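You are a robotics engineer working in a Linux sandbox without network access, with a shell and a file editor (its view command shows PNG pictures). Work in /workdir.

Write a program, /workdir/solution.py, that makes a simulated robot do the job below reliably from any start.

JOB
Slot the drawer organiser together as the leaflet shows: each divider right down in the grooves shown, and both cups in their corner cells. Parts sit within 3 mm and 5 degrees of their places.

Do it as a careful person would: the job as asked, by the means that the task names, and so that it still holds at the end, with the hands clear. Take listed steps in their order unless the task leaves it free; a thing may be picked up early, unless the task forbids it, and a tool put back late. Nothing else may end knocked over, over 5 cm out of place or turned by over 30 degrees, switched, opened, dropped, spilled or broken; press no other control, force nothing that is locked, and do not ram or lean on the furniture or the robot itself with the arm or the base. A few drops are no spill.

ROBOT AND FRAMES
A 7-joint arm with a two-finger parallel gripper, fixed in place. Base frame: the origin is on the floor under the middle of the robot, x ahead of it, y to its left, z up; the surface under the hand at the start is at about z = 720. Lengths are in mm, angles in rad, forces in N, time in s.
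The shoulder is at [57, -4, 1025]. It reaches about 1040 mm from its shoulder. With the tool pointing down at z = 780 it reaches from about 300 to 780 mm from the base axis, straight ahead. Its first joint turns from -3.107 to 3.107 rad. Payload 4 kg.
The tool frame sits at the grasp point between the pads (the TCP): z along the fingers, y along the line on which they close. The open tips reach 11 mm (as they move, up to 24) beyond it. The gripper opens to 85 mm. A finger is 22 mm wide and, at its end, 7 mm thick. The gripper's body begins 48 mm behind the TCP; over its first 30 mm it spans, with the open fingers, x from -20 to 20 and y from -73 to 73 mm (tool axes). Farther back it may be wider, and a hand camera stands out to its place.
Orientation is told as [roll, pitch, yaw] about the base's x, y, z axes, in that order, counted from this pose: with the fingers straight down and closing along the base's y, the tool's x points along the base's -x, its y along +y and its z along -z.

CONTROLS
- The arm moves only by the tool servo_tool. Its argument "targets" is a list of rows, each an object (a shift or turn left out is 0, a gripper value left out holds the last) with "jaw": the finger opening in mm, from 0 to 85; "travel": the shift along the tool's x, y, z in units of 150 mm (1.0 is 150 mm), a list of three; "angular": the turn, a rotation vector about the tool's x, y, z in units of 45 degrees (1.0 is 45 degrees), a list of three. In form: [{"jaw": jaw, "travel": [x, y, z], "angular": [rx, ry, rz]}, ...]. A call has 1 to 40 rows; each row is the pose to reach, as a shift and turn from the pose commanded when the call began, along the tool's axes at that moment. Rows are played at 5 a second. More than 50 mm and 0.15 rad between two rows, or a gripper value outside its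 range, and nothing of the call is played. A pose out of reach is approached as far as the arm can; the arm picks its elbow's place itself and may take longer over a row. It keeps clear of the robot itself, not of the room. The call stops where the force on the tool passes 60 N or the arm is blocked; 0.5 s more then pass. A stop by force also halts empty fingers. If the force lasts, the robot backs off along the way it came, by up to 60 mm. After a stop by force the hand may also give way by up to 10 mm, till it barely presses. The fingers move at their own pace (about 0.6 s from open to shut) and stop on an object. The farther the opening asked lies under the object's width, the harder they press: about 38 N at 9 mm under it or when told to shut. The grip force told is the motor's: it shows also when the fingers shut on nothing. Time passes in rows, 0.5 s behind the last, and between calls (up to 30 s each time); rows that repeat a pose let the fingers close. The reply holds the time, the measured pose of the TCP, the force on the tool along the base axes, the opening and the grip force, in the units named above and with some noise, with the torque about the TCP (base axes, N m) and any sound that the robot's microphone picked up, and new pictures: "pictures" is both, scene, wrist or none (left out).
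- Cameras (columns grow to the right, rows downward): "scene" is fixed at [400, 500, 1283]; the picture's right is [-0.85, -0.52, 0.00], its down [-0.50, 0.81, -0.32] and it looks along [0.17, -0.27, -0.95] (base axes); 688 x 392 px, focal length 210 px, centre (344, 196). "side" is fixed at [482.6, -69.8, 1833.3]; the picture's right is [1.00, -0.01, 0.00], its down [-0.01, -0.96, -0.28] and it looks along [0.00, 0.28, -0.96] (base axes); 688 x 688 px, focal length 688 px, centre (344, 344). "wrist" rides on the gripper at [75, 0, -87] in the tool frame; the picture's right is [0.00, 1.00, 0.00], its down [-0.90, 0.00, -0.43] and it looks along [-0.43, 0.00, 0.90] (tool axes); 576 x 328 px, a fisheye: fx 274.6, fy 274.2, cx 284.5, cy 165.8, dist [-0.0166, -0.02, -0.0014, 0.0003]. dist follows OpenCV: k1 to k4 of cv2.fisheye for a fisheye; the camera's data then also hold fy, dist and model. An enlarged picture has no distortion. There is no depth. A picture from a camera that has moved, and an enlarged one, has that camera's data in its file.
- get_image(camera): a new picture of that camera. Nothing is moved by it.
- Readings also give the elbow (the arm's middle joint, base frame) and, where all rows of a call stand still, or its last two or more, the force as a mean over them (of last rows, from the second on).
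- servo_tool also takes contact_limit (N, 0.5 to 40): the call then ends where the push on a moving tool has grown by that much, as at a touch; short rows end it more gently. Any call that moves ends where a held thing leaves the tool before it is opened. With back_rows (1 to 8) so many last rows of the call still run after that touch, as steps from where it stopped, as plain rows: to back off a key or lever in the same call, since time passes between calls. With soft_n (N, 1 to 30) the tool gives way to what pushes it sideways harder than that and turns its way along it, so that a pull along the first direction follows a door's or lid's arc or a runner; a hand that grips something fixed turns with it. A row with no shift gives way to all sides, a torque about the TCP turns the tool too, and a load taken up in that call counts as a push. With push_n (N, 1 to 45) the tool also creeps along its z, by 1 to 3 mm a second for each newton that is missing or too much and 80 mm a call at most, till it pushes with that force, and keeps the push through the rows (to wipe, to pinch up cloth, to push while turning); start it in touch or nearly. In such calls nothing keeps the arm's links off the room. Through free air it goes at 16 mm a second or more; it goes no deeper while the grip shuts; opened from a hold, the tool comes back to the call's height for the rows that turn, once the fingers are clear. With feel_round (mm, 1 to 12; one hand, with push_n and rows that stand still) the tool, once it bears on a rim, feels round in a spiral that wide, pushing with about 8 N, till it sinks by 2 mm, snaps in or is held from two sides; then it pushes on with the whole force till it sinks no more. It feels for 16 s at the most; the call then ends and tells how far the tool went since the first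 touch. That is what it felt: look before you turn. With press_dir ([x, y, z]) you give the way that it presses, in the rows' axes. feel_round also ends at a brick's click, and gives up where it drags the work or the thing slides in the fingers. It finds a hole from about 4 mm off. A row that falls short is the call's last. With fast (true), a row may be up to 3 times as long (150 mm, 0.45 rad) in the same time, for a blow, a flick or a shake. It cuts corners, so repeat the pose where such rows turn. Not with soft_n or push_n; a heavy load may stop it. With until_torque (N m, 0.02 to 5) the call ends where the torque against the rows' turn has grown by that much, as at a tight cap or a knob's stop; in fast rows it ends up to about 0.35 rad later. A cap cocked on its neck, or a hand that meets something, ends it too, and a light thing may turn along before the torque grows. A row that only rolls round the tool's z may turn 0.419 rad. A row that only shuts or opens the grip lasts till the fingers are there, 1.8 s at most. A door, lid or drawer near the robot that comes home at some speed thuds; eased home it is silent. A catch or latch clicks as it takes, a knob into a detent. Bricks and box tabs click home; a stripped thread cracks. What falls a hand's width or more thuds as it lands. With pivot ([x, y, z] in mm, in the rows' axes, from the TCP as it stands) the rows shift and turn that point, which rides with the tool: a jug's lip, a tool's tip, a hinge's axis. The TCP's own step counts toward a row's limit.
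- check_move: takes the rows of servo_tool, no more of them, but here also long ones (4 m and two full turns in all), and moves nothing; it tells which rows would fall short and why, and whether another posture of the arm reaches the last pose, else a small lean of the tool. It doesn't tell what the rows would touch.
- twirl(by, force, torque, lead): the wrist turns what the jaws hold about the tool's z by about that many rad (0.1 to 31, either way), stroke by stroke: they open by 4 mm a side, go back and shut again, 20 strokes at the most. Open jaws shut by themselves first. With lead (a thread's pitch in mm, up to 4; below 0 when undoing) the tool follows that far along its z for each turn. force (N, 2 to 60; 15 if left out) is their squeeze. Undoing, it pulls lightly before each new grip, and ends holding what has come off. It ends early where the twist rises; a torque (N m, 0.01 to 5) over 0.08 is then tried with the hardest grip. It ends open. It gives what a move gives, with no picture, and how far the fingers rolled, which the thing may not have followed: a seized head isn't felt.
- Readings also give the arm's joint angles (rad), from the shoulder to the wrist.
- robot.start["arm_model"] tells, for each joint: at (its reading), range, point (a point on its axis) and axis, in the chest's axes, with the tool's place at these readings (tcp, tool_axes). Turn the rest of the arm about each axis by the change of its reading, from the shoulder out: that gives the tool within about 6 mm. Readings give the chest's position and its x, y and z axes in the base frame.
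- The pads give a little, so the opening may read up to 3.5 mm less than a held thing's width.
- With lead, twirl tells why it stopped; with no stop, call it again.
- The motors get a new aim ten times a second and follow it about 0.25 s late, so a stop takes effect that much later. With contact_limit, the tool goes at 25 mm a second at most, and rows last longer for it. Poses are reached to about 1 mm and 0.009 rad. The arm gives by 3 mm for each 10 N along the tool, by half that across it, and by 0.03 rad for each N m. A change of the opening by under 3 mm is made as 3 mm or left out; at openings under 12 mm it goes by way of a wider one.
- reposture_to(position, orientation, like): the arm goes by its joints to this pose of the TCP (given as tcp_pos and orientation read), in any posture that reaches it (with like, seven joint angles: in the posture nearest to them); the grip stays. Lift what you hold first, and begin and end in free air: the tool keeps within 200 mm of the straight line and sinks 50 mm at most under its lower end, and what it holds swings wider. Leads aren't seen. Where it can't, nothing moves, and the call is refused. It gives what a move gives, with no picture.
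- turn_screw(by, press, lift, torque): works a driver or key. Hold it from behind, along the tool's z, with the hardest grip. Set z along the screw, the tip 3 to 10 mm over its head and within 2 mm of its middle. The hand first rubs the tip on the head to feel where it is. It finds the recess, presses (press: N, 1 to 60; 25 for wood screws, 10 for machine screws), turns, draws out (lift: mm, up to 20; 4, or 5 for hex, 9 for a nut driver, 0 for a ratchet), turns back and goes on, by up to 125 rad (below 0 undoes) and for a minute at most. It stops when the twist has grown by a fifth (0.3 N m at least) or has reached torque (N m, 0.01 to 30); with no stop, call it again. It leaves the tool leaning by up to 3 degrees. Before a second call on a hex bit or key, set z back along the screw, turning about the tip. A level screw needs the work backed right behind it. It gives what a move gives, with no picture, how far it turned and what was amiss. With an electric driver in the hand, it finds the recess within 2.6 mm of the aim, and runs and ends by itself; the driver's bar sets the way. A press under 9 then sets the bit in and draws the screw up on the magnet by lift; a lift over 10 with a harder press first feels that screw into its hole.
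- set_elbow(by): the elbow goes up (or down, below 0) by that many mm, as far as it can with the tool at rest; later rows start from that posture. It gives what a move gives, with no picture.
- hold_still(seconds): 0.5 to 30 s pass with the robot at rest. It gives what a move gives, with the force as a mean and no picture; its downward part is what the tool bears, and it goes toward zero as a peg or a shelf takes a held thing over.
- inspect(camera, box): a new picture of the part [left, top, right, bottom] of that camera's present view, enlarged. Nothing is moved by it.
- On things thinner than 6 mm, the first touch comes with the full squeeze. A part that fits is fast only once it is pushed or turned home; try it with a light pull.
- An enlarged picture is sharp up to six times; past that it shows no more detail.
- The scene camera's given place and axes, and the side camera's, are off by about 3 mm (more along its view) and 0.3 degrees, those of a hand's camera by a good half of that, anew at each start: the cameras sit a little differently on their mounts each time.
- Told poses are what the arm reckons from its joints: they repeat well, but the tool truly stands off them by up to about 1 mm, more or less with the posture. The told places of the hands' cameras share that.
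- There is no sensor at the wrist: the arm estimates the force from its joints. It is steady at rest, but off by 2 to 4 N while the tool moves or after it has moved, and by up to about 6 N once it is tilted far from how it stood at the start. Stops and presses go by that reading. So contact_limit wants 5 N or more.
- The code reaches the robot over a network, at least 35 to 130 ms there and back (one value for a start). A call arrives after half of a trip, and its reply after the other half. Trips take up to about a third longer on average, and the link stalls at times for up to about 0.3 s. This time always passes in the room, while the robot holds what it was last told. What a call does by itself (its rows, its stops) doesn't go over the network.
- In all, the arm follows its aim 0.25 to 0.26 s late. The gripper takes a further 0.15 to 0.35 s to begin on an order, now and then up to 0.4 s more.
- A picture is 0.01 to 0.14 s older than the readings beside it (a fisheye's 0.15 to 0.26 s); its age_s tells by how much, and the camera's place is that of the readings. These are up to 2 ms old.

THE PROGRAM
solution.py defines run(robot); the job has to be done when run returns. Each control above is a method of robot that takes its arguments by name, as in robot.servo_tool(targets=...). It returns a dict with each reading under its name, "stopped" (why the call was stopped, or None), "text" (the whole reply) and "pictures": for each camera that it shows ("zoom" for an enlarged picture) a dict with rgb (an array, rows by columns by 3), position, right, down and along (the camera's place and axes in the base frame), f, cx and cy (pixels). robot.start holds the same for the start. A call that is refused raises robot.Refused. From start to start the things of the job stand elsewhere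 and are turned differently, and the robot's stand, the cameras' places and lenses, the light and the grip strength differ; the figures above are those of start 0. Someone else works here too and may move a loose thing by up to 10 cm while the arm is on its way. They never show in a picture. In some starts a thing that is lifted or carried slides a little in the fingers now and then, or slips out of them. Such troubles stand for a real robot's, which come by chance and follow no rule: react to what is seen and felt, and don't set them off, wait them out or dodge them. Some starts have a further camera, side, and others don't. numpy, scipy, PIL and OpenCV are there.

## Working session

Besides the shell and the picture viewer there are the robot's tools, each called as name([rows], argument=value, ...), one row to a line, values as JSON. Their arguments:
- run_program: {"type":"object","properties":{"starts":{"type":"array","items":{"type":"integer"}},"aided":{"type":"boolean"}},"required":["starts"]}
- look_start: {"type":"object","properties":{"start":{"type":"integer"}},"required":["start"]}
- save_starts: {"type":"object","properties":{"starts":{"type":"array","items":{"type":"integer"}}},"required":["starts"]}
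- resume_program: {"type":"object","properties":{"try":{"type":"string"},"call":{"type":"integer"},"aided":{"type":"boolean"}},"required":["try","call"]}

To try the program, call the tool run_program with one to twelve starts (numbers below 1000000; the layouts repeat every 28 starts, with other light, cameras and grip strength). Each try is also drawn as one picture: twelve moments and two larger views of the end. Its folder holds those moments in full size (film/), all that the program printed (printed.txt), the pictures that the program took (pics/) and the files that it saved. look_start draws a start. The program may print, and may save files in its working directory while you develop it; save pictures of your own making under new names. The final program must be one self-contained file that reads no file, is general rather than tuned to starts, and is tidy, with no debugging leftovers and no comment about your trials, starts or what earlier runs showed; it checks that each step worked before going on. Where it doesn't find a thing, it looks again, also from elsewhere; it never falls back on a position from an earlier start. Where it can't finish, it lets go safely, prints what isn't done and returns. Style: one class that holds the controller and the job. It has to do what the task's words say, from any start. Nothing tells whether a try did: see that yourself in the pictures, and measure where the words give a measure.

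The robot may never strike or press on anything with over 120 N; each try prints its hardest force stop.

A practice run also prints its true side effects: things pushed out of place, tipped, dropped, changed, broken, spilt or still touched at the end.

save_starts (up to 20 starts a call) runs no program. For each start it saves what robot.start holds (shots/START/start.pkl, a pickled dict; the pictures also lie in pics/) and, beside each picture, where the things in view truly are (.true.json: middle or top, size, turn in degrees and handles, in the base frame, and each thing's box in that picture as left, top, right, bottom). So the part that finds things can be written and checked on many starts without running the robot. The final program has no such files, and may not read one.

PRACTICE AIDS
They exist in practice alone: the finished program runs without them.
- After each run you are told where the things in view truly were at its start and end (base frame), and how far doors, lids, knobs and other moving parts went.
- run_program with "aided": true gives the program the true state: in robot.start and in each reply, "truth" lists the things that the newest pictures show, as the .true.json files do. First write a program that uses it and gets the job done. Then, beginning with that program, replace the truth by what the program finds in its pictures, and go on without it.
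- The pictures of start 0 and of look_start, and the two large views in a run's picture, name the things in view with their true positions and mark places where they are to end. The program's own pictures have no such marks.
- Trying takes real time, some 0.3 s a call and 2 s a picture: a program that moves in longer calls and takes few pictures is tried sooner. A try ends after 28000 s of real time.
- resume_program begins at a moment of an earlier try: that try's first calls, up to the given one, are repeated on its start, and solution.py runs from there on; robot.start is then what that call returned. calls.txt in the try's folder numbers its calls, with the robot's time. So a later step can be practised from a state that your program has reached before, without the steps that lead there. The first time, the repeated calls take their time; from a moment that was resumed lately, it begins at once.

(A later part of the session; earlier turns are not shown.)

```bash
cd /workdir; sed -n 1,520p dev/main.py
```

```text
"""Slots the drawer organiser together: long, cross and short dividers, then the cups.

Things are found by matching box models of the kit to the edges in the hand camera's pictures.
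Poses are 4 x 4 matrices in mm.  A thing's frame sits in the middle of its top, x along its length.
"""
from itertools import product
from types import SimpleNamespace as Record

import cv2
import numpy as np
from scipy.spatial.transform import Rotation

QUARTER = np.pi / 2
inv = np.linalg.inv
norm = np.linalg.norm


class Organiser:
    SIZE = {'tray': (360, 208, 45), 'long': (345, 10, 40), 'cross': (192, 8, 40),
            'short': (60, 6, 40), 'cup': (52, 52, 54)}
    GROOVES = ((-115, 3.45), (-60, 3.45), (-5, 3.45), (50.2, 4.7), (112.1, 4.7))   # place, half width
    RAIL = 33.0                              # the long dividers' distance from the tray's middle
    BOARD_TINT = (-0.015, -0.21)             # log red / green and log blue / green in white light
    FLOOR, BOARD_TOP, BENCH = -40, -45, -57  # heights from the tray's rim
    RIM = 777                                # about where the rim is in the base frame

    # The leaflet's steps in the tray's frame (x towards the wide grooves): kind, x, y, turn.
    PLAN = (('long', 0, 33, 0), ('long', 0, -33, 0),
            ('cross', 50.2, 0, QUARTER), ('cross', 112.1, 0, QUARTER),
            ('short', -115, 66.2, QUARTER), ('short', -60, 66.2, QUARTER), ('short', -5, 66.2, QUARTER),
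            ('short', -60, 0, QUARTER), ('short', -115, -66.2, QUARTER),
            ('cup', 143.1, 66, 0), ('cup', 143.1, -66, 0))
    # The kit board's holders: the first places to look for a divider.
    HOLDERS = (('long', 0, 134, 0), ('long', 0, -134, 0),
               ('cross', -228, 0, QUARTER), ('cross', 228, 0, QUARTER),
               ('short', -280, 60, QUARTER), ('short', -280, -54.5, QUARTER), ('short', 280, 60, QUARTER),
               ('short', 280, -54.5, QUARTER), ('short', 335, -54.5, QUARTER))
    FREE_SPOTS = ((-345, -100), (-345, -50), (-345, 0), (-345, 50), (-345, 100), (345, 15), (345, 60), (345, 105))

    SHOULDER = np.array([60.0, 0.0, 1025.0])
    HAND_LENGTH, ARM_LENGTH = 309.5, 722.0   # wrist centre to TCP; usable shoulder to wrist centre
    DOWN = np.diag([-1.0, 1.0, -1.0, 1.0])
    VIEW_SIGMA = (0.3, 0.3, 0.3, 0.001, 0.001, 0.001)

    def __init__(self, robot):
        self.robot = robot
        self.note(robot.start)
        self.aim = self.tool
        self.models = {kind: self.build_model(kind) for kind in self.SIZE}
        self.random = np.random.default_rng(0)
        self.mount_error = np.eye(4)
        self.mounts = []
        self.cast = np.zeros(2)
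        self.tray = None
        self.parts = []
        self.missed = (0, 0)                 # where a part last went missing, in the tray's frame
        self.held = None
        self.hold = np.eye(4)                # the held part's pose in the tool's frame
        self.first_hold = np.eye(4)          # the same, as it was picked
        self.drift = np.eye(4)               # takes the arm's told poses to where the last view shows them

    # ------------------------------------------------------------------ geometry

    @staticmethod
    def pose(x=0.0, y=0.0, z=0.0, rx=0.0, ry=0.0, rz=0.0):
        T = np.eye(4)
        T[:3, :3] = Rotation.from_rotvec([rx, ry, rz]).as_matrix()
        T[:3, 3] = x, y, z
        return T

    @staticmethod
    def poses(twists):
        T = np.tile(np.eye(4), (len(twists), 1, 1))
        T[:, :3, :3] = Rotation.from_rotvec(twists[:, 3:]).as_matrix()
        T[:, :3, 3] = twists[:, :3]
        return T

    @staticmethod
    def twist(T):
        return np.r_[T[:3, 3], Rotation.from_matrix(T[:3, :3]).as_rotvec()]

    @staticmethod
    def carry(T, points):
        """The points moved by a pose, or by each of a stack of poses."""
        return points @ np.swapaxes(T[..., :3, :3], -1, -2) + T[..., None, :3, 3]

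    @staticmethod
    def inside(boxes, points, margin=0.0):
        p = points[:, None]
        return ((p > boxes[:, :, 0] - margin) & (p < boxes[:, :, 1] + margin)).all(2).any(1)

    @staticmethod
    def corners(box):
        return np.array(np.meshgrid(*box)).reshape(3, -1).T

    @staticmethod
    def between(half, gaps):
        """The stretches of -half .. half that the gaps (middle, half width) leave."""
        ends = [-half] + [mid + side * width for mid, width in gaps for side in (-1, 1)] + [half]
        return list(zip(ends[::2], ends[1::2]))

    def block(self, kind):
        length, width, height = self.SIZE[kind]
        return [(-length / 2, length / 2), (-width / 2, width / 2), (-height, 0)]

    def boxes(self, kind):
        x, y, z = self.block(kind)
        if kind == 'tray':
            rails = [(-self.RAIL, 5.55), (self.RAIL, 5.55)]
            boxes = [[x, y, (z[0], self.FLOOR)]]
            for side in (-1, 1):
                boxes += [[x, (side * 96.7, side * y[1]), z], [(side * 172.8, side * x[1]), y, z]]
                boxes += [[rib, (side * 94, side * 97), z] for rib in self.between(173, self.GROOVES)]
                boxes += [[(side * 170.1, side * 173), rib, z] for rib in self.between(97, rails)]
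        elif kind == 'long':
            boxes = [[stretch, y, z] for stretch in self.between(x[1], self.GROOVES)]
            boxes += [[(mid - w, mid + w), (-2.65, 2.65), z] for mid, w in self.GROOVES[:3]]
            boxes += [[(mid - w, mid + w), y, (z[0], z[0] / 2)] for mid, w in self.GROOVES[3:]]
        elif kind == 'cross':
            boxes = [[leg, y, z] for leg in self.between(x[1], [(-self.RAIL, 5.75), (self.RAIL, 5.75)])]
            boxes += [[x, y, (z[0] / 2, 0)]]
        elif kind == 'cup':
            boxes = [[x, y, (z[0], z[0] + 3)]]
            for wall in ((x[0], x[0] + 3), (x[1] - 3, x[1])):
                boxes += [[x, wall, z], [wall, y, z]]
        else:
            boxes = [[x, y, z]]
        return np.sort(np.array(boxes, float), axis=2)

    def edges(self, boxes, spacing, bevel=0.13):
        """Points on the convex edges of a union of boxes, with each edge's direction and two face normals."""
        axes = np.eye(3)
        rows = []
        for box in boxes:
            for a in range(3):
                b, c = (a + 1) % 3, (a + 2) % 3
                length = box[a, 1] - box[a, 0]
                count = int(np.ceil(spacing(length)))
                for share in (np.arange(count) + 0.5) / count:
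                    for i, j in np.ndindex(2, 2):
                        point = axes[a] * (box[a, 0] + share * length) + axes[b] * box[b, i] + axes[c] * box[c, j]
                        rows.append((point, axes[a], axes[b] * (2 * i - 1), axes[c] * (2 * j - 1)))
        point, way, n1, n2 = np.array(rows).transpose(1, 0, 2)
        filled = sum(self.inside(boxes, point + 0.05 * (i * n1 + j * n2) + 0.013 * way).astype(int)
                     for i in (-1, 1) for j in (-1, 1))
        keep = filled == 1
        return Record(point=(point - bevel * (n1 + n2))[keep], way=way[keep], n1=n1[keep], n2=n2[keep])

    def build_model(self, kind):
        boxes, block = self.boxes(kind), np.array([self.block(kind)], float)
        outline = self.edges(block, lambda length: length ** 0.5 / 1.5)
        if kind in ('cup', 'tray'):
            rim = (outline.point[:, 2] > -1) & (outline.way[:, 2] == 0)
            wall = 3 if kind == 'cup' else 10
            up = np.tile([0.0, 0.0, 1.0], (rim.sum(), 1))
            inner = outline.point[rim] - (wall - 0.26) * (outline.n1 + outline.n2 - [0, 0, 1])[rim]
            for name, more in (('point', inner), ('way', outline.way[rim]), ('n1', up), ('n2', up)):
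                setattr(outline, name, np.r_[getattr(outline, name), more])
        core = block[0, :, 0] + np.random.default_rng(1).uniform(0.12, 0.88, (24, 3)) * self.SIZE[kind]
        if kind == 'cup':
            core = inner + 1.5 * (inner / np.abs(inner).max(1, keepdims=True))
        edges = self.edges(boxes, lambda length: length / 2.5, 0.13 if kind in ('cup', 'tray') else 0.04)
        return Record(boxes=boxes, edges=edges, outline=outline, core=core)

    @staticmethod
    def tip_length(gap):
        return 24 - (gap / 2 - 5) ** 2 / 108

    def hand_boxes(self, gap):
        half, tip = gap / 2, self.tip_length(gap)
        finger = [((-11, 11), (half, half + 7), (tip - 38, tip)),
                  ((-11, 11), (half + 7, half + 14), (tip - 38, tip - 12)),
                  ((-14, 14), (half + 2, half + 22), (tip - 48, tip - 28)),
                  ((-19, 19), (half + 1, half + 33), (tip - 62, tip - 42)),
                  ((-20, 20), (half + 20, min(half + 48, 73)), (-78, tip - 56))]
        boxes = [(x, (side * y[0], side * y[1]), z) for x, y, z in finger for side in (-1, 1)]
        boxes += [((-20, 20), (-73, 73), (-85, -50)), ((-58, 43), (-45, 45), (-260, -82)),
                  ((43, 98), (-45, 45), (-170, -80))]
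        return np.sort(np.array(boxes, float), axis=2)

    # ------------------------------------------------------------------ arm

    def note(self, reply):
        self.reply = reply
        self.tool = self.DOWN.copy()
        self.tool[:3, :3] = Rotation.from_euler('xyz', reply['orientation']).as_matrix() @ self.DOWN[:3, :3]
        self.tool[:3, 3] = reply['tcp_pos']
        self.gap = reply['finger_gap']

    def play(self, path, jaw=None, **options):
        """Runs the tool through the poses, one a row.  False if it was stopped."""
        for first in range(0, len(path), 24):
            rows = []
            for T in path[first:first + 24]:
                step = self.twist(inv(self.aim) @ T)
                rows.append({'travel': list(step[:3] / 150), 'angular': list(step[3:] / (np.pi / 4))})
                if jaw is not None:
                    rows[-1]['jaw'] = float(jaw)
            self.note(self.robot.servo_tool(targets=rows, pictures='none', **options))
            self.aim = self.tool if self.reply['stopped'] else T
            if self.reply['stopped']:
                return False
        return True

    def bearing(self, T):
        x, y = T[:2, 3] - self.SHOULDER[:2]
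        return np.arctan2(y, x)

    @staticmethod
    def heading(T):
        """The tool's turn about the vertical, whatever its lean."""
        return np.arctan2(-T[0, 1] - T[1, 0], T[1, 1] - T[0, 0])

    def wrist_angle(self, T):
        """About what the last joint reads at that pose."""
        return (self.heading(T) - self.bearing(T)) % (2 * np.pi) - np.pi

    def stretch(self, T):
        return norm(T[:3, 3] - self.HAND_LENGTH * T[:3, 2] - self.SHOULDER)

    def line(self, start, goal, step):
        """Poses from start to goal, easing in and out, turning the way that the last joint allows."""
        turn = (self.heading(goal) - self.heading(start) + np.pi) % (2 * np.pi) - np.pi
        last_joint = self.reply['joint angles'][6] + turn - self.bearing(goal) + self.bearing(start)
        turn += 2 * np.pi * round((self.wrist_angle(goal) - last_joint) / (2 * np.pi)) * (abs(turn) > 0.3)
        lean = self.twist(inv(self.pose(rz=turn) @ start) @ goal)[3:]
        count = int(np.ceil(1.5 * max(norm(goal[:3, 3] - start[:3, 3]) / step,
                                      (abs(turn) + norm(lean)) / 0.14, 0.1)))
        path = []
        for share in np.arange(1, count + 1) / count:
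            share = share * share * (3 - 2 * share)
            T = self.pose(rz=share * turn) @ start @ self.pose(0, 0, 0, *(share * lean))
            T[:3, 3] = start[:3, 3] + share * (goal[:3, 3] - start[:3, 3])
            path.append(T)
        return path

    def move(self, *goals, jaw=None, step=45):
        """Through free air by way of the goals.  False if it was stopped."""
        self.aim = self.tool
        path = []
        for goal in goals:
            path += self.line(path[-1] if path else self.aim, goal, step)
        return self.play(path + [goals[-1]], jaw)

    def feel(self, goal, force):
        """Slowly towards the goal, ending at a touch.  True if it got there."""
        return self.play(self.line(self.aim, goal, 6), contact_limit=force)

    def grip(self, jaw):
        self.play([self.aim] * 3, jaw)

    def raised(self, T, height):
        return self.pose(z=height) @ T

    def lowest(self, T):
        """The height of the lowest point of the hand and its load, with the tool at that pose."""
        points = self.corners([(-11, 11), (-self.gap / 2 - 7, self.gap / 2 + 7), (0, 24)])
        if self.held:
            points = np.r_[points, self.carry(self.hold, self.corners(self.block(self.held.kind)))]
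        return self.carry(T, points)[:, 2].min()

    def travel(self, goal, jaw=None):
        """Up, across above the kit, and down to the goal.  False if it was stopped."""
        start = self.tool
        if norm(goal[:2, 3] - start[:2, 3]) < 12 and norm(self.twist(inv(start) @ goal)[3:]) < 0.2:
            return self.move(goal, jaw=jaw, step=20)
        rise, drop = (max(self.RIM + 32 - self.lowest(T), 0) for T in (start, goal))
        if rise > 1 and not self.move(self.raised(start, rise), step=25):
            return False
        goals = [self.raised(goal, drop), goal] if drop > 1 else [goal]
        return self.move(*goals, jaw=jaw, step=30 if self.held else 45)

    def told(self, T):
        """The pose to ask of the arm for the tool to stand at T as the views show things."""
        return inv(self.drift) @ T

    # ------------------------------------------------------------------ pictures

    def make_view(self, picture):
        told = np.eye(4)
        told[:3] = np.stack([picture[key] for key in ('right', 'down', 'along', 'position')], axis=1)
        told[:3, :3] = Rotation.from_matrix(told[:3, :3]).as_matrix()
        rgb = np.asarray(picture['rgb'], np.float32)
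        light = np.log(cv2.GaussianBlur(rgb, (0, 0), 0.8) + 4)
        height, width = rgb.shape[:2]
        view = Record(told=told, T=told, lens=picture, sharp=cv2.GaussianBlur(rgb, (0, 0), 0.6),
                      tint=light[..., ::2] - light[..., 1:2], usable=np.zeros((height, width), np.uint8))
        view.usable[3:-3, 3:-3] = 1
        gx, gy = (cv2.Sobel(np.log(view.sharp + 20), cv2.CV_32F, *order) / 8 for order in ((1, 0), (0, 1)))
        xx, yy, xy = (gx * gx).sum(2), (gy * gy).sum(2), (gx * gy).sum(2)
        view.field = np.dstack([xx - yy, 2 * xy]) / (xx + yy + 0.035 ** 2)[..., None]
        return view

    def look(self, box=None):
        """A picture from the hand camera, or that box of it enlarged, with the hand and dark corners masked."""
        if box:
            view = self.make_view(self.robot.inspect(camera='wrist', box=box)['pictures']['zoom'])
        else:
            view = self.make_view(self.robot.get_image(camera='wrist')['pictures']['wrist'])
        self.mounts.append(self.twist(inv(self.tool) @ view.told))
        turn = Rotation.from_rotvec(np.array(self.mounts)[:, 3:]).mean().as_rotvec()
        view.tool = view.told @ inv(self.pose(*np.mean(self.mounts, axis=0)[:3], *turn))
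        view.T = view.told @ self.mount_error
        rows, columns = np.indices(view.usable.shape)
        if not box:
            view.usable[np.hypot(rows - rows.mean(), columns - columns.mean()) > 0.485 * columns.shape[1]] = 0
        hand = np.zeros_like(view.usable)
        for piece in [*self.hand_boxes(self.gap)[:10], ((-20, 20), (-20, 20), (-60, -50 if self.gap > 15 else -10))]:
            self.paint(hand, view, self.carry(view.tool, self.corners(piece)))
        view.usable[cv2.dilate(hand, np.ones((7, 7), np.uint8)) > 0] = 0
        return view

    @staticmethod
    def image_of(lens, points):
        """Pixels of points that are given in the camera's frame."""
        x, y, z = np.moveaxis(points, -1, 0)
        if 'dist' in lens:
            radius = np.hypot(x, y) + 1e-9
            angle = np.minimum(np.arctan2(radius, z), 1.5)
            scale = angle * np.polyval(np.r_[lens['dist'][::-1], 1], angle * angle) / radius
        else:
            scale = 1 / np.maximum(z, 1)
        return np.stack([lens['cx'] + lens['f'] * scale * x,
                         lens['cy'] + lens.get('fy', lens['f']) * scale * y], axis=-1)

    def project(self, view, points):
        return self.image_of(view.lens, (points - view.T[:3, 3]) @ view.T[:3, :3])

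    @staticmethod
    def sample(image, pixels):
        """The image at the nearest pixels; beyond its border, at the border."""
        columns, rows = np.moveaxis(np.rint(pixels).astype(int), -1, 0)
        return image[np.clip(rows, 0, image.shape[0] - 1), np.clip(columns, 0, image.shape[1] - 1)]

    def paint(self, mask, view, points):
        cv2.fillConvexPoly(mask, cv2.convexHull(np.rint(self.project(view, points)).astype(np.int32)), 1)

    def cover(self, view, things, margin):
        """The pixels that these things take up."""
        mask = np.zeros_like(view.usable)
        for thing in things:
            for box in self.models[thing.kind].boxes[thing.kind == 'tray':]:
                cuts = np.linspace(*box[0], int((box[0, 1] - box[0, 0]) / 50) + 2)
                for piece in zip(cuts, cuts[1:]):
                    self.paint(mask, view, self.carry(thing.T, self.corners([piece, box[1], box[2]])))
        return cv2.dilate(mask, np.ones((2 * margin + 1,) * 2, np.uint8)) > 0

    def colour(self, view, kind):
        """How much each pixel looks like the tray's yellow, the cups' white or the dividers' brown, from 0 to 1."""
        red, blue = np.moveaxis(view.tint - self.cast, -1, 0)
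        if kind == 'tray':
            lit = (view.usable > 0) & (view.sharp.min(2) > 25)
            low, high = np.percentile((red - blue)[lit], (50, 85))
            return np.clip((red - blue - low) / (high - low + 1e-3), 0, 1) * lit
        if kind == 'cup':
            return cv2.dilate(np.clip((blue - 0.6 * np.abs(red - 0.02) + 0.19) / 0.06, 0, 1), np.ones((3, 3), np.uint8))
        return np.clip((red + 0.3 * blue - 0.075) / 0.05, 0, 1)

    # ------------------------------------------------------------------ fitting

    def in_sight(self, view, thing):
        """Indices of the thing's edge points that the view shows."""
        edges = self.models[thing.kind].edges
        points = self.carry(thing.T, edges.point)
        chosen = np.flatnonzero(self.sample(view.usable, self.project(view, points)))
        for other in [self.tray] + self.parts + [thing]:
            start = self.carry(inv(other.T), points[chosen])
            ray = self.carry(inv(other.T), view.T[None, :3, 3]) - start
            ray = ray / norm(ray, axis=1, keepdims=True) + 1e-9
            boxes = self.models[other.kind].boxes + np.array([0.2, -0.2])
            ends = (boxes - start[:, None, :, None]) / ray[:, None, :, None]
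            chosen = chosen[~(ends.max(3).min(2) > np.maximum(ends.min(3).max(2), 0)).any(1)]
        return chosen

    def match(self, view, thing, chosen, reach):
        """Seeks each edge point's edge in the picture, up to reach pixels across it.

        Gives the offsets, their weights, and their slopes for twists of the thing and of the camera."""
        edges = self.models[thing.kind].edges
        to_camera = inv(view.T) @ thing.T
        points = self.carry(to_camera, edges.point[chosen])
        pixels = self.image_of(view.lens, points)
        zoom = view.lens['f'] / 275
        slopes = np.stack([self.image_of(view.lens, points + 0.01 * e) - pixels for e in np.eye(3)], axis=2) / 0.01 / zoom
        along = np.einsum('nij,nj->ni', slopes, edges.way[chosen] @ to_camera[:3, :3].T)
        length = norm(along, axis=1)
        along /= length[:, None] + 1e-9
        across = along[:, ::-1] * [-1, 1]
        steps = np.arange(-reach - 1, reach + 1.01, 0.25)

        def scan(image, shifts):
            grids = [pixels[:, None] + zoom * (shift * along[:, None] + steps[:, None] * across[:, None]) for shift in shifts]
            return np.mean([cv2.remap(image, grid.astype(np.float32), None, cv2.INTER_CUBIC) for grid in grids], axis=0)

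        profile = scan(view.sharp, (-0.8, 0.8))
        if zoom > 2:                         # rounded edges are shaded; the hue changes right at the outline
            profile = np.dstack([profile, 300 * scan(view.tint, (-2, -1, 0, 1, 2))[..., 0]])
        push = np.einsum('ni,nij->nj', across, slopes)
        own = push @ to_camera[:3, :3]
        change = profile[:, 4:] - profile[:, :-4]
        rise = norm(change, axis=2)
        if thing.kind in ('tray', 'cup'):    # a rim is brighter than what lies beside it
            normal = (edges.n1 + edges.n2)[chosen]
            outwards = (own * normal)[:, :2].sum(1) * (normal[:, 2] > 0)
            rise[change.sum(2) * outwards[:, None] > 0] = 0
        before, rise, after, steps = rise[:, :-2], rise[:, 1:-1], rise[:, 2:], steps[3:-3]
        merit = np.where((rise > before) & (rise >= after), rise, 0) * np.exp(-(steps / reach) ** 2)
        best = np.arange(len(chosen)), merit.argmax(1)
        offset = steps[best[1]] + (before - after)[best] / (8 * (before + after - 2 * rise)[best] - 1e-6)
        weight = np.clip((rise[best] - 4) / 16, 0, 1) * (merit[best] > 0) * np.clip(length * 2.5, 0, 1)
        return (np.clip(offset, -reach - 1, reach + 1), weight,
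                np.c_[own, np.cross(edges.point[chosen], own)], -np.c_[push, np.cross(points, push)])

    def fit(self, views, free, anchors=(), view_sigma=None, mount_sigma=None, reaches=(4, 2.5, 1.5, 1.5)):
        """Moves the free things (thing, sigmas) till their edges lie on those in the views.

        With view_sigma each camera pose gives too, and with mount_sigma the camera's place on the hand.
        Each thing gets a quality: the share of its edges in sight that were met."""
        things = [thing for thing, _ in free] + list(anchors)
        movers = things[:len(free)] + list(views)
        sigmas = [sigma for _, sigma in free] + [view_sigma] * len(views) + [mount_sigma]
        stiffness = np.concatenate([np.full(6, 1e14) if s is None else np.array(s, float) ** -2 for s in sigmas])
        starts = [mover.T for mover in movers]
        state = np.zeros(len(stiffness))
        sight = [(v, t, self.in_sight(view, thing)) for v, view in enumerate(views) for t, thing in enumerate(things)]
        sight = [entry for entry in sight if len(entry[2])]
        for thing in things:
            thing.quality, thing.seen = 0.0, 0
        if not sight:
            return
        for reach in reaches:
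            rows = []
            for v, t, chosen in sight:
                offset, weight, by_thing, by_camera = self.match(views[v], things[t], chosen, reach)
                slopes = np.zeros((len(chosen), len(sigmas), 6))
                slopes[:, len(free) + v] = slopes[:, -1] = by_camera
                if t < len(free):
                    slopes[:, t] = by_thing
                rows.append((offset, weight, slopes.reshape(len(chosen), -1), np.full(len(chosen), t)))
            offset, weight, slopes, owner = (np.concatenate(column) for column in zip(*rows))
            trust = weight = weight * (1.5 / reach) ** 2
            for _ in range(5):
                weighted = slopes.T * trust
                step = np.linalg.solve(weighted @ slopes + np.diag(stiffness), weighted @ offset - stiffness * state)
                miss = offset - slopes @ step
                trust = weight / (1 + (miss / (0.3 * reach)) ** 2)
            state += step
            changes = self.poses(state.reshape(-1, 6))
            for i, mover in enumerate(movers):
                mover.T = starts[i] @ (changes[i] if i < len(free) else changes[-1] @ changes[i])
        self.mount_error = self.mount_error @ changes[-1]
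        for t, thing in enumerate(things):
            mine = owner == t
            thing.seen = int(mine.sum())
            met = ((np.abs(miss) < 0.7) & (weight > 0.1))[mine]
            ways = self.models[thing.kind].edges.way[np.concatenate([np.zeros(0, int)] + [c for _, i, c in sight if i == t])]
            lengthwise = ways[:, 0] != 0
            thing.quality = (met.sum() + 4 * met[~lengthwise].sum()) / max(len(met) + 4 * (~lengthwise).sum(), 1)

    def likeness(self, kind, candidates, layers):
        """How well each candidate pose's outline lies on edges, and its body on the right colour."""
        model = self.models[kind]
        outline = model.outline
        edge = edges_seen = body = body_seen = 0
        for view, field, colour in layers:
            to_camera = inv(view.T) @ candidates
            points = self.carry(to_camera, outline.point)
            pixels = self.image_of(view.lens, points)
            x, y = np.moveaxis(self.image_of(view.lens, self.carry(to_camera, outline.point + outline.way)) - pixels, -1, 0)
            ray = inv(to_camera)[:, None, :3, 3] - outline.point
            shown = (((ray * outline.n1).sum(2) > 0) | ((ray * outline.n2).sum(2) > 0)) * self.sample(view.usable, pixels)
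            found = self.sample(field, pixels)
            edge += (shown * ((y * y - x * x) * found[..., 0] - 2 * x * y * found[..., 1]) / (x * x + y * y + 0.01)).sum(1)
            edges_seen += shown.sum(1)
            pixels = self.image_of(view.lens, self.carry(to_camera, model.core))
            shown = self.sample(view.usable, pixels)
            body += (shown * self.sample(colour, pixels)).sum(1)
            body_seen += shown.sum(1)
        return edge / (edges_seen + 0.15 * len(outline.point)) + 0.5 * body / (body_seen + 3)

    def climb(self, kind, seeds, views, spread, colours, keep):
        """Random hill climbing from the best seeds, coarse to fine.  Gives poses, best first."""
        for blur, scale, count in ((3, 1, keep), (2, 0.6, keep // 2), (1.2, 0.3, keep // 4), (0.6, 0.12, keep // 8)):
            layers = [(view, cv2.GaussianBlur(view.field, (0, 0), blur) * (1 + 0.4 * blur), colour)
                      for view, colour in zip(views, colours)]
            scores = np.concatenate([self.likeness(kind, seeds[i:i + 2000], layers) for i in range(0, len(seeds), 2000)])
            order = np.argsort(-scores)[:max(count, 1)]
            seeds, scores = seeds[order], scores[order]
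            tries = max(24, 300 // len(seeds))
            for _ in range(4):
                twists = self.random.normal(size=(len(seeds) * tries, 6)) * spread * scale
                twists *= self.random.uniform(size=twists.shape) < 0.6
                twists[::tries] = 0
                trials = np.repeat(seeds, tries, axis=0) @ self.poses(twists)
                scores = self.likeness(kind, trials, layers).reshape(-1, tries)
                seeds = trials[scores.argmax(1) + tries * np.arange(len(seeds))]
                scores = scores.max(1)
        return seeds[np.argsort(-scores)]

    # ------------------------------------------------------------------ finding the tray

    def spot_tray(self, views):
        """The likeliest pose of the tray anywhere before the robot, its y pointing away from the robot."""
        seeds = self.poses(self.random.uniform([150, -700, self.RIM, 0, 0, 0], [850, 700, self.RIM, 0, 0, np.pi], (25000, 6)))
        colours = [self.colour(view, 'tray') for view in views]
        T = self.climb('tray', seeds, views, np.array([14, 14, 3, 0, 0, 0.07]), colours, keep=160)[0]
        return T if T[:2, 1] @ T[:2, 3] > 0 else T @ self.pose(rz=np.pi)

    def over(self, x, y, height, turn):
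        """The tool pointing down over a place in the tray's frame; at turn 0 the camera is on its -x side."""
        return self.tray.T @ self.pose(x, y, height, rz=turn) @ self.DOWN

    def viewpoint(self, x, y, height, turn):
        """The same, swung about that place towards the robot till it is in reach."""
        T, place = self.over(x, y, height, turn), self.pose(*self.over(x, y, 0, 0)[:3, 3])
        swing = place @ self.pose(rz=self.bearing(place)) @ self.pose(ry=-0.03) @ self.pose(rz=-self.bearing(place)) @ inv(place)
        for _ in range(30):
            if self.stretch(T) < self.ARM_LENGTH - 20:
                break
            T = swing @ T
```

```bash
cd /workdir; sed -n 520,1010p dev/main.py
```

```text
            T = swing @ T
        return T

    def unwind(self, bearing):
        """High up and near the robot, takes the posture that leaves every joint room for the job."""
        high = lambda angle, turn: self.pose(rz=angle) @ self.pose(480, 0, 1090, rz=turn) @ self.DOWN
        joints = self.reply['joint angles']
        if joints[1] > 0 and abs(joints[2]) < QUARTER:
            self.move(high(bearing, np.pi))
            return
        self.move(high(self.bearing(self.tool), self.heading(self.tool) - self.bearing(self.tool)))
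        goal = high(bearing, np.pi)
        try:
            self.note(self.robot.reposture_to(position=list(goal[:3, 3]), orientation=[0, 0, self.heading(goal)],
                                              like=[bearing, 0.3, 0, 1.4, 0, 1.4, 0]))
        except self.robot.Refused:
            self.move(goal)

    def find_tray(self):
        likely = self.bearing(self.spot_tray([self.make_view(self.robot.start['pictures']['scene']), self.look()]))
        self.unwind(likely)
        for bearing in (likely, 0.5, 0, 1, -0.5, -1):
            self.move(self.pose(rz=bearing) @ self.pose(560, 0, 1080, rz=np.pi) @ self.DOWN @ self.pose(ry=0.25), jaw=85)
            view = self.look()
            self.tray = Record(kind='tray', T=self.spot_tray([view]))
            self.fit([view], [(self.tray, (9, 9, 9, 1e-5, 1e-5, 0.05))])
            if self.tray.quality > 0.4:
                return
        raise RuntimeError('the tray was not found')

    def survey(self):
        """Views from several sides fix the tray and the camera's place on the hand, and show the parts."""
        views = []
        for x, y, height, turn in ((0, 50, 250, -QUARTER), (230, 60, 160, -QUARTER), (130, 0, 160, np.pi),
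                                   (-130, 0, 160, np.pi), (-230, 60, 160, -QUARTER)):
            self.move(self.viewpoint(x, y, height, turn), jaw=85)
            views.append(self.look())
        self.calibrate(views)
        self.balance(views)
        self.find_parts(views)

    def calibrate(self, views):
        """Fits the tray and the camera's mount; the uneven grooves tell which way round the tray is."""
        guess, fits = self.pose(z=self.RIM - self.tray.T[2, 3]) @ self.tray.T, []
        for turn in (0, np.pi):
            for shift in ((0, 0), (3, 0), (-3, 0), (0, 3), (0, -3)):
                self.tray.T, self.mount_error = guess @ self.pose(*shift, rz=turn), np.eye(4)
                for view in views:
                    view.T = view.told
                self.fit(views, [(self.tray, (9, 9, 0.3, 1e-5, 1e-5, 0.05))], view_sigma=self.VIEW_SIGMA,
                         mount_sigma=(2, 2, 2, 0.004, 0.004, 0.004), reaches=(6, 4, 2.5, 1.5, 1.5))
                fits.append((self.tray.quality, self.tray.T, self.mount_error, [view.T for view in views]))
        self.tray.quality, self.tray.T, self.mount_error, cameras = max(fits, key=lambda fit: fit[0])
        for view, T in zip(views, cameras):
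            view.T = T
        if self.tray.quality < 0.5:
            raise RuntimeError('the tray does not look as expected')

    def balance(self, views):
        """Reads the camera's colour cast off the bare board."""
        bare = self.carry(self.tray.T, np.array([(side * x, y, self.BOARD_TOP) for side in (-1, 1)
                                                 for x in range(260, 380, 10) for y in (-125, -115, -5, 5, 115)]))
        tints = []
        for view in views:
            pixels = self.project(view, bare)
            tints += list(self.sample(view.tint, pixels)[self.sample(view.usable, pixels) > 0])
        self.cast = np.median(tints, axis=0) - self.BOARD_TINT

    # ------------------------------------------------------------------ finding the parts

    def colour_share(self, part, views):
        shares = []
        for view in views:
            pixels = self.project(view, self.carry(part.T, self.models[part.kind].core))
            shares += list(self.sample(self.colour(view, part.kind), pixels)[self.sample(view.usable, pixels) > 0])
        return sum(shares) / (len(shares) + 1)

    def overhang(self, part, view):
        """How many mm of a held divider's supposed top have another hue than the rest."""
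        if part is not self.held or part.kind not in ('cross', 'short'):
            return 0
        line = np.outer(np.arange(self.SIZE[part.kind][0] / 2 - 1, 0, -1), [np.sign(self.hold[0, 0]), 0, 0])
        pixels = self.project(view, self.carry(part.T, line))
        hues = self.sample(view.tint, pixels)[self.sample(view.usable, pixels) > 0, 0]
        return (np.abs(hues - np.median(hues[-10:])) > 0.12).sum() if len(hues) else 0

    def refine(self, part, views, sigma, shifts=(0,)):
        """Fits the part from some places along its length, a long one both ways round.  True if it is there."""
        start, fits = part.T, []
        for shift in shifts:
            for turn in (0, np.pi)[:1 + (part.kind == 'long')]:
                part.T = start @ self.pose(shift, rz=turn)
                self.fit(views, [(part, sigma)])
                fits.append((part.quality - 0.1 * self.overhang(part, views[0]), part.T))
            if max(quality for quality, _ in fits) > 0.8:
                break
        part.quality, part.T = max(fits, key=lambda fit: fit[0])
        if part.quality > (0.6 if part.kind == 'cup' else 0.48) and part.seen > 20 and self.colour_share(part, views) > 0.5:
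            return True
        part.T = start
        return False

    def seek_in(self, kind, views, colours, middle):
        """The best fit of a part that stands within 100 mm of that place in the tray's frame, or None."""
        places = np.r_[middle, -25] + self.random.uniform(-1, 1, (5000, 3)) * [100, 100, 0]
        votes = seen = 0
        for view, colour in zip(views, colours):
            pixels = self.project(view, self.carry(self.tray.T, places))
            shown = self.sample(view.usable, pixels).astype(int)
            filled = cv2.dilate(colour, np.ones((31, 31) if kind == 'cup' else (3, 3), np.uint8))
            votes, seen = votes + shown * self.sample(filled, pixels), seen + shown
        places = places[votes > 0.6 * seen]
        if len(places) < 10:
            return None
        twists = np.zeros((6000, 6))
        twists[:, :2] = self.random.choice(places, len(twists))[:, :2]
        twists[:, 2] = self.random.choice([self.BOARD_TOP, self.BENCH], len(twists)) + self.SIZE[kind][2]
        twists[:, 5] = self.random.uniform(-np.pi, np.pi, len(twists))
        seeds = self.tray.T @ self.poses(twists)
        if kind == 'cup':
            tilts = self.random.normal(size=twists.shape) * [0, 0, 0, 0.15, 0.15, 0]
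            seeds = seeds @ self.pose(z=-27) @ self.poses(tilts) @ self.pose(z=27)
            spread, sigma = (5, 5, 5, 0.12, 0.12, 0.15), (3, 3, 3, 0.1, 0.1, 0.1)
        else:
            spread, sigma = (8, 4, 2, 0, 0, 8 / self.SIZE[kind][0]), (5, 3, 2, 0.01, 0.01, 0.05)
        found = []
        for T in self.climb(kind, seeds, views, np.array(spread), colours, keep=64):
            part = Record(kind=kind, T=T, step=None)
            if all(norm(T[:3, 3] - other.T[:3, 3]) > 15 for other in self.parts) and self.refine(part, views, sigma, (0, -4, 4)):
                found.append(part)
        return max(found, key=lambda part: part.quality, default=None)

    def seek(self, kind, views, near):
        """A part of that kind that is not known yet, sought outwards from a place in the tray's frame, or None."""
        colours = [self.colour(view, kind) * ~self.cover(view, self.parts, 2) for view in views]
        tiles = [near] + sorted(((x, y) for x in range(-450, 451, 180) for y in (-170, 0, 170)),
                                key=lambda tile: norm(np.subtract(tile, near)))
        for middle in tiles:
            part = self.seek_in(kind, views, colours, middle)
            if part:
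                self.parts.append(part)
                return part
        return None

    def find_parts(self, views):
        empty = []
        for kind, x, y, turn in self.HOLDERS:
            part = Record(kind=kind, T=self.tray.T @ self.pose(x, y, self.BOARD_TOP + 40, rz=turn), step=None)
            if self.refine(part, views, (3, 2, 0.5, 0.005, 0.005, 0.02)):
                self.parts.append(part)
            else:
                empty.append((kind, (x, y)))
        for kind, near in empty + [('cup', (-370, 60)), ('cup', (370, 60))]:
            self.seek(kind, views, near)

    def observe(self):
        """A new view, brought onto the tray where it shows enough of it."""
        view = self.look()
        expected = view.T
        if self.held:
            self.held.T = view.tool @ self.hold
        self.fit([view], [], [self.tray], view_sigma=(0.5, 0.5, 0.5, 0.001, 0.001, 0.001))
        if self.tray.quality < 0.4 or self.tray.seen < 120:
            view.T = expected
        self.drift = view.T @ inv(expected)
        self.aim = self.tool = view.tool
        return view

    def search(self, kind):
        """Looks again for a part, first round the place where one went missing, then all over the kit."""
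        x, y = self.missed
        for places in ([(x - 50, y), (x + 50, y)], [(-300, 40), (0, 40), (300, 40)], [(300, -90), (0, -90), (-300, -90)]):
            views = []
            for px, py in places:
                self.travel(self.viewpoint(np.clip(px, -430, 380), np.clip(py, -150, 60), 170, -QUARTER), jaw=85)
                views.append(self.observe())
            if self.seek(kind, views, self.missed):
                return
        raise RuntimeError(f'no {kind} was found')

    def forget(self, part):
        self.missed = (inv(self.tray.T) @ part.T)[:2, 3]
        self.parts = [other for other in self.parts if other is not part]

    # ------------------------------------------------------------------ planning

    def seat(self, step):
        """The pose of a step's part when it is home, shifted as its loose neighbours stand."""
        def planned(kind, x, y, turn):
            return self.tray.T @ self.pose(x, y, self.FLOOR + self.SIZE[kind][2], rz=turn)

        T, shifts = planned(*step), []
        block = np.array([self.block(step[0])])
        for thing in [self.tray] + [part for part in self.parts if part.step]:
            points = self.models[thing.kind].edges.point
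            ideal = self.carry(planned(*thing.step) if thing is not self.tray else thing.T, points)
            touching = self.inside(block, self.carry(inv(T), ideal), 2.5)
            if touching.any():
                shifts.append((self.carry(thing.T, points) - ideal)[touching].mean(0))
        return self.pose(*np.clip(np.mean(shifts, axis=0)[:2], -0.6, 0.6)) @ T

    def turns(self, kind):
        """The turns about the vertical that leave a part as it was."""
        return {'long': (0,), 'cup': (0, QUARTER, np.pi, -QUARTER)}.get(kind, (0, np.pi))

    def clearance(self, T, gap, but):
        """How near the hand comes to the board, the tray or any other part."""
        boxes = self.hand_boxes(gap)
        points = np.concatenate([self.carry(inv(T) @ thing.T, self.models[thing.kind].edges.point)
                                 for thing in [self.tray] + self.parts if thing is not but])
        points = points[norm(points, axis=1) < 170][:, None]
        apart = norm(np.maximum(np.maximum(boxes[:, :, 0] - points, points - boxes[:, :, 1]), 0), axis=2)
        lowest = self.carry(T, np.concatenate([self.corners(box) for box in boxes]))[:, 2].min()
        return min(apart.min(initial=99), lowest - self.RIM - self.BOARD_TOP)

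    def effort(self, T):
        """How awkward the pose is for the arm, counting the way up from it."""
        stretch = max(self.stretch(T), self.stretch(self.raised(T, 50)))
        if stretch > self.ARM_LENGTH or abs(self.wrist_angle(T)) > 2.75:
            return np.inf
        return 0.2 * self.wrist_angle(T) ** 2 + (max(stretch - 690, 400 - stretch, 0) / 30) ** 2

    def placing(self, step, hold):
        """The effort of putting a part that is held so into its seat, and the seat, turned to suit the arm."""
        seat = self.seat(step)
        choices = [seat @ self.pose(rz=turn) for turn in self.turns(step[0])]
        return min(((self.effort(T @ inv(hold)), T) for T in choices), key=lambda choice: choice[0])

    def can_seat(self, step):
        """True if the arm reaches the seat, and the hand has room there, with the part held as it is."""
        effort, seat = self.placing(step, self.hold)
        return effort < np.inf and self.clearance(seat @ inv(self.hold), self.gap, self.held) > 1

    def opening(self, kind):
        return self.SIZE[kind][1] + (30 if kind == 'cup' else 13)

    def grasps(self, kind, skewed):
        """Poses of the tool in a part's frame, each with its cost and whether the part can be seated so held."""
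        shifts = {'long': (0, -25, 25, -50, 50), 'cross': (12, 0), 'short': (0, -10, 10), 'cup': (0,)}[kind]
        leans = np.radians(np.arange(-72, 73, 4) if kind == 'cup' else np.arange(-28, 29, 4))
        skews = [(0, 0)]
        if skewed and kind == 'cup':
            skews = product((0, -0.15, 0.15), (0, -0.17, 0.17, -0.34, 0.34))
        elif skewed:
            skews = product((-0.08, 0.08, -0.15, 0.15), (0,))
        for (roll, yaw), turn, shift, lean in product(skews, self.turns('cup' if kind == 'cup' else 'short'), shifts, leans):
            final = kind != 'cup' or abs(lean) < 0.22
            for depth in ((21, 15, 11) if kind != 'cup' else (11,) if final else (30,)):
                grasp = (self.pose(z=11 * abs(np.sin(lean)) - depth, rz=turn + yaw) @ self.DOWN @ self.pose(shift, ry=lean)
                         @ self.pose(rx=roll) @ self.pose(z=-self.tip_length(self.SIZE[kind][1])))
                cost = 6 * (abs(lean) + abs(roll)) + 3 * abs(yaw) + abs(shift - shifts[0]) / 25
                yield cost + 3 * (not final) + (21 - depth) / 5 * (kind != 'cup'), grasp, final

    def plan_grasp(self, part, step):
        """The tool's pose in the part's frame for the grip that best suits the arm and the room, or None."""
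        best = np.inf, None
        for skewed in (False, True):
            choices = [(cost + self.effort(part.T @ grasp), grasp, final) for cost, grasp, final in self.grasps(part.kind, skewed)]
            for cost, grasp, final in sorted(choices, key=lambda choice: choice[0]):
                if cost >= best[0]:
                    break
                room = self.clearance(part.T @ grasp, self.opening(part.kind), part)
                cost += max(4 - room, 0) ** 2 / 2 + (self.placing(step, inv(grasp))[0] if final else 0)
                if room > 0.5 and cost < best[0]:
                    best = cost, grasp
            if best[0] < 8:
                break
        return best[1]

    # ------------------------------------------------------------------ handling

    def holding(self):
        """True while the fingers stand apart by the held part's thickness; else the part counts as lost."""
        if self.held and not -4 < self.gap - self.SIZE[self.held.kind][1] < 2.5:
            self.held.T = self.tool @ self.hold
            self.forget(self.held)
            self.held = None
        return self.held is not None

    def shut_on(self, part, T):
        """Grips the part that stands at T, which turns it flat against the pads, and lifts it a little."""
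        self.grip(max(self.SIZE[part.kind][1] - 10, 0))
        hold = inv(self.drift @ self.tool) @ T
        normal = hold[:3, np.abs(hold[1, :3]).argmax()]
        turn = np.cross(normal * np.sign(normal[1]), [0, 1, 0])
        self.held, self.hold = part, self.pose(0, 0, 0, *(turn / np.sinc(np.arcsin(norm(turn)) / np.pi))) @ hold
        self.hold[1, 3] = 0
        if not self.holding():
            self.grip(self.opening(part.kind))
        self.move(self.raised(self.tool, 18), step=6)

    def pick(self, step):
        """Takes the nearest part for the step, after a close look at it."""
        kind, seat = step[0], self.seat(step)
        loose = [part for part in self.parts if part.kind == kind and not part.step]
        if not loose:
            return self.search(kind)
        plans = [(part, self.plan_grasp(part, step)) for part in loose]
        plans = [(part, grasp) for part, grasp in plans if grasp is not None]
        if not plans:
            raise RuntimeError(f'there is no way to grip a {kind}')
        part, grasp = min(plans, key=lambda plan: norm(plan[0].T[:3, 3] - seat[:3, 3]) + 1000 * (1 + plan[1][2, 2]))
        above = self.pose(z=50 if kind == 'cup' else 42)
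        sigma = (3, 3, 2, 0.05, 0.05, 0.1) if kind == 'cup' else (2, 2, 0.3, 0.003, 0.003, 0.03)
        for _ in range(3):
            goal = self.told(part.T @ above @ grasp)
            if not self.travel(goal, jaw=self.opening(kind)):
                return
            if not self.refine(part, [self.observe()], sigma, (0, -4, 4)):
                return self.forget(part)
            grasp = self.plan_grasp(part, step)
            if grasp is None:
                return
            change = self.twist(inv(goal) @ self.told(part.T @ above @ grasp))
            if norm(change[:3]) < 8 and norm(change[3:]) < 0.12:
                break
        else:
            return
        top = self.told(part.T @ above @ grasp)
        if self.move(top) and self.feel(self.told(part.T @ grasp), 10):
            self.shut_on(part, part.T)
            self.first_hold = self.hold
        else:
            self.move(top, step=15)

    def sight_held(self):
        """Measures how the part sits in the fingers and how the loose dividers stand.  False if it has slid.

        A divider shows only its top, which tells height and pitch poorly: small changes of these are not believed."""
        view, part = self.observe(), self.held
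        tool = self.drift @ view.tool
        part.T = before = tool @ self.hold
        self.fit([view], [(other, (0.2, 0.2, 0.02, 1e-4, 1e-4, 0.001)) for other in self.parts if other.step])
        if part.kind == 'cup':
            steady = self.refine(part, [view], (3, 3, 3, 0.05, 0.05, 0.02), (0, -4, 4))
        else:
            close = self.look([184, 0, 384, 200])
            close.T = view.T
            seen = self.refine(part, [close], (5, 0.5, 5, 1e-4, 0.1, 0.003), (0, -2, 2, -4, 4, -6, 6, -8, 8, -11, 11))
            change = self.twist(inv(before) @ part.T)
            steady = seen and abs(change[2]) < 4 and abs(change[4]) < 0.052
            if steady:
                part.T = before @ self.pose(*change[:2])
                self.fit([close], [(part, (2, 0.5, 1e-3, 1e-5, 1e-5, 0.003))])
        self.hold = inv(tool) @ part.T
        return steady

    def regrip(self, step):
        """Stands the divider on the tray's rim, lets it settle between loose fingers and grips it as at first."""
        kind, x, y, _ = step
        wall = (0, np.sign(y) * 100) if kind == 'long' else (np.sign(x) * 176, 0)
        place = self.placing(step, self.first_hold)[1]
        place[:3, 3] = (self.tray.T @ self.pose(*wall, 40))[:3, 3]
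        if not (self.travel(self.told(self.raised(place, 20) @ inv(self.hold))) and self.holding()):
            return
        self.sight_held()
        self.move(self.told(self.raised(place, 12) @ inv(self.hold)), step=10)
        if self.feel(self.told(self.raised(place, -12) @ inv(self.hold)), 8) or not self.holding():
            return
        self.grip(self.SIZE[kind][1] + 4)
        self.move(self.told(place @ inv(self.first_hold)), step=6)
        self.shut_on(self.held, place)

    def slanted(self, seat, depth, along=0.0, across=0.0, rise=0.0):
        """The tool's pose that puts the held part's camera end so deep under the rim, its other end higher by rise."""
        length, _, height = self.SIZE[self.held.kind]
        end = np.sign(self.hold[0, 0])
        corner = self.pose(end * length / 2, 0, -height)
        return self.told(seat @ self.pose(end * along, across, -self.FLOOR - depth) @ corner
                         @ self.pose(ry=end * np.arcsin(rise / length)) @ inv(corner) @ inv(self.hold))

    def heights(self, part, seat):
        """How far the part's lower corners stand above their places."""
        corners = self.corners(self.block(part.kind))
        return (self.carry(part.T, corners) - self.carry(seat, corners))[corners[:, 2] < 0, 2]

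    def insert(self, step):
        """Lowers one end into its groove, then the other, pushes the part home and lets go.  False if it caught."""
        rise, sway = {'long': (14, 2), 'cross': (12, 1.7), 'short': (9, 1.4), 'cup': (7, 1.4)}[step[0]]
        depth = -28
        for _ in range(5):
            goal = self.slanted(self.placing(step, self.hold)[1], depth, -1, 0, rise)
            if not (self.travel(goal) and self.holding() and self.sight_held()):
                return False
            seat = self.placing(step, self.hold)[1]
            change = self.twist(inv(self.tool) @ self.slanted(seat, depth, -1, 0, rise))
            if depth == -5 and norm(change[:3]) < 2 and norm(change[3:]) < 0.03:
                break
            depth = -5
        else:
            return False
        course = np.concatenate([np.linspace((-3, -1, rise), (5, -1, rise), 18),      # depth, along, rise
                                 np.linspace((5, -0.5, rise), (5, 0.8, 8), 6),
                                 np.linspace((5, 0.8, 7.5), (5, 0.8, 0), 18)])
        path = [self.slanted(seat, depth, along, across, rise) for (depth, along, rise), across
                in zip(course, sway * np.resize([0, 1, 1, 0, -1, -1], len(course)))]
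        path += [self.slanted(seat, depth, 0.3) for depth in (6, 8, 10)]
        if self.play(path, contact_limit=25) and self.push_home(seat):
            self.let_go()
            return True
        if self.holding():
            self.move(self.raised(self.tool, self.RIM + 10 - self.lowest(self.tool)), step=6)
        return False

    def push_home(self, seat):
        """Pushes the held part down to the floor, rocking it a little where it catches on the way."""
        for _ in range(3):
            self.feel(self.slanted(seat, -self.FLOOR + 4), 12)
            if not self.holding():
                return False
            left = self.heights(Record(kind=self.held.kind, T=self.drift @ self.tool @ self.hold), seat).mean()
            if left < 4.5:
                return True
            depth = -self.FLOOR - left + 1
            self.play([self.slanted(seat, depth, along, across) for along, across in
                       ((1.2, 0), (-1.2, 0), (0, 1.2), (0, -1.2), (0, 0)) for _ in range(2)], contact_limit=25)
        return False

    def let_go(self):
        self.held.T = self.drift @ self.tool @ self.hold
        width, self.held = self.SIZE[self.held.kind][1], None
        self.grip(width + 10)
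        self.move(self.raised(self.tool, self.RIM + 25 - self.lowest(self.tool)), step=12)

    def set_down(self):
        """Stands the held part on a free spot of the board, to take it anew."""
        part, choices = self.held, []
        for (x, y), turn in product(self.FREE_SPOTS, np.arange(24) * np.pi / 12):
            T = self.tray.T @ self.pose(x, y, self.BOARD_TOP + self.SIZE[part.kind][2], rz=turn)
            if all(norm(T[:2, 3] - other.T[:2, 3]) > 90 for other in self.parts if other is not part):
                choices.append((self.effort(T @ inv(self.hold)) + min(self.stretch(T @ self.DOWN) / 50, 99), T))
        for cost, T in sorted(choices, key=lambda choice: choice[0]):
            if cost < np.inf and self.clearance(T @ inv(self.hold), self.opening(part.kind), part) > 3:
                break
        else:
            raise RuntimeError('there is no free spot on the board')
        if self.travel(self.told(self.raised(T, 25) @ inv(self.hold))) and self.holding() and self.sight_held():
            self.move(self.told(self.raised(T, 12) @ inv(self.hold)), step=10)
            self.feel(self.told(self.raised(T, -2) @ inv(self.hold)), 8)
            self.let_go()

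    def seated(self, part, step):
        """Looks at a part that was let go; if it is home, it counts as placed."""
        _, x, y, _ = step
        self.travel(self.viewpoint(x - 45 * (part.kind != 'long'), y / 2, 100, -QUARTER), jaw=85)
        view, seat = self.observe(), self.seat(step)
        if not self.refine(part, [view], (1, 0.7, 2, 0.01, 0.02, 0.01)):
            self.forget(part)
            return False
        if np.abs(self.heights(part, seat)).max() < 3.5 and norm(part.T[:2, 3] - seat[:2, 3]) < 3:
            part.step = step
        return part.step is not None

    # ------------------------------------------------------------------ the job

    def carry_out(self, step):
        for _ in range(16):
            part = self.held
            if not self.holding():
                self.pick(step)
            elif part.kind == 'cup' and not self.can_seat(step):
                self.set_down()
            elif self.insert(step):
                if self.seated(part, step):
                    return
            elif self.holding() and part.kind != 'cup':
                self.regrip(step)
        raise RuntimeError(f'a {step[0]} would not go into its place')

    def work(self):
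        self.find_tray()
        self.survey()
        for step in self.PLAN:
            self.carry_out(step)
        self.travel(self.viewpoint(0, 0, 200, -QUARTER))
```

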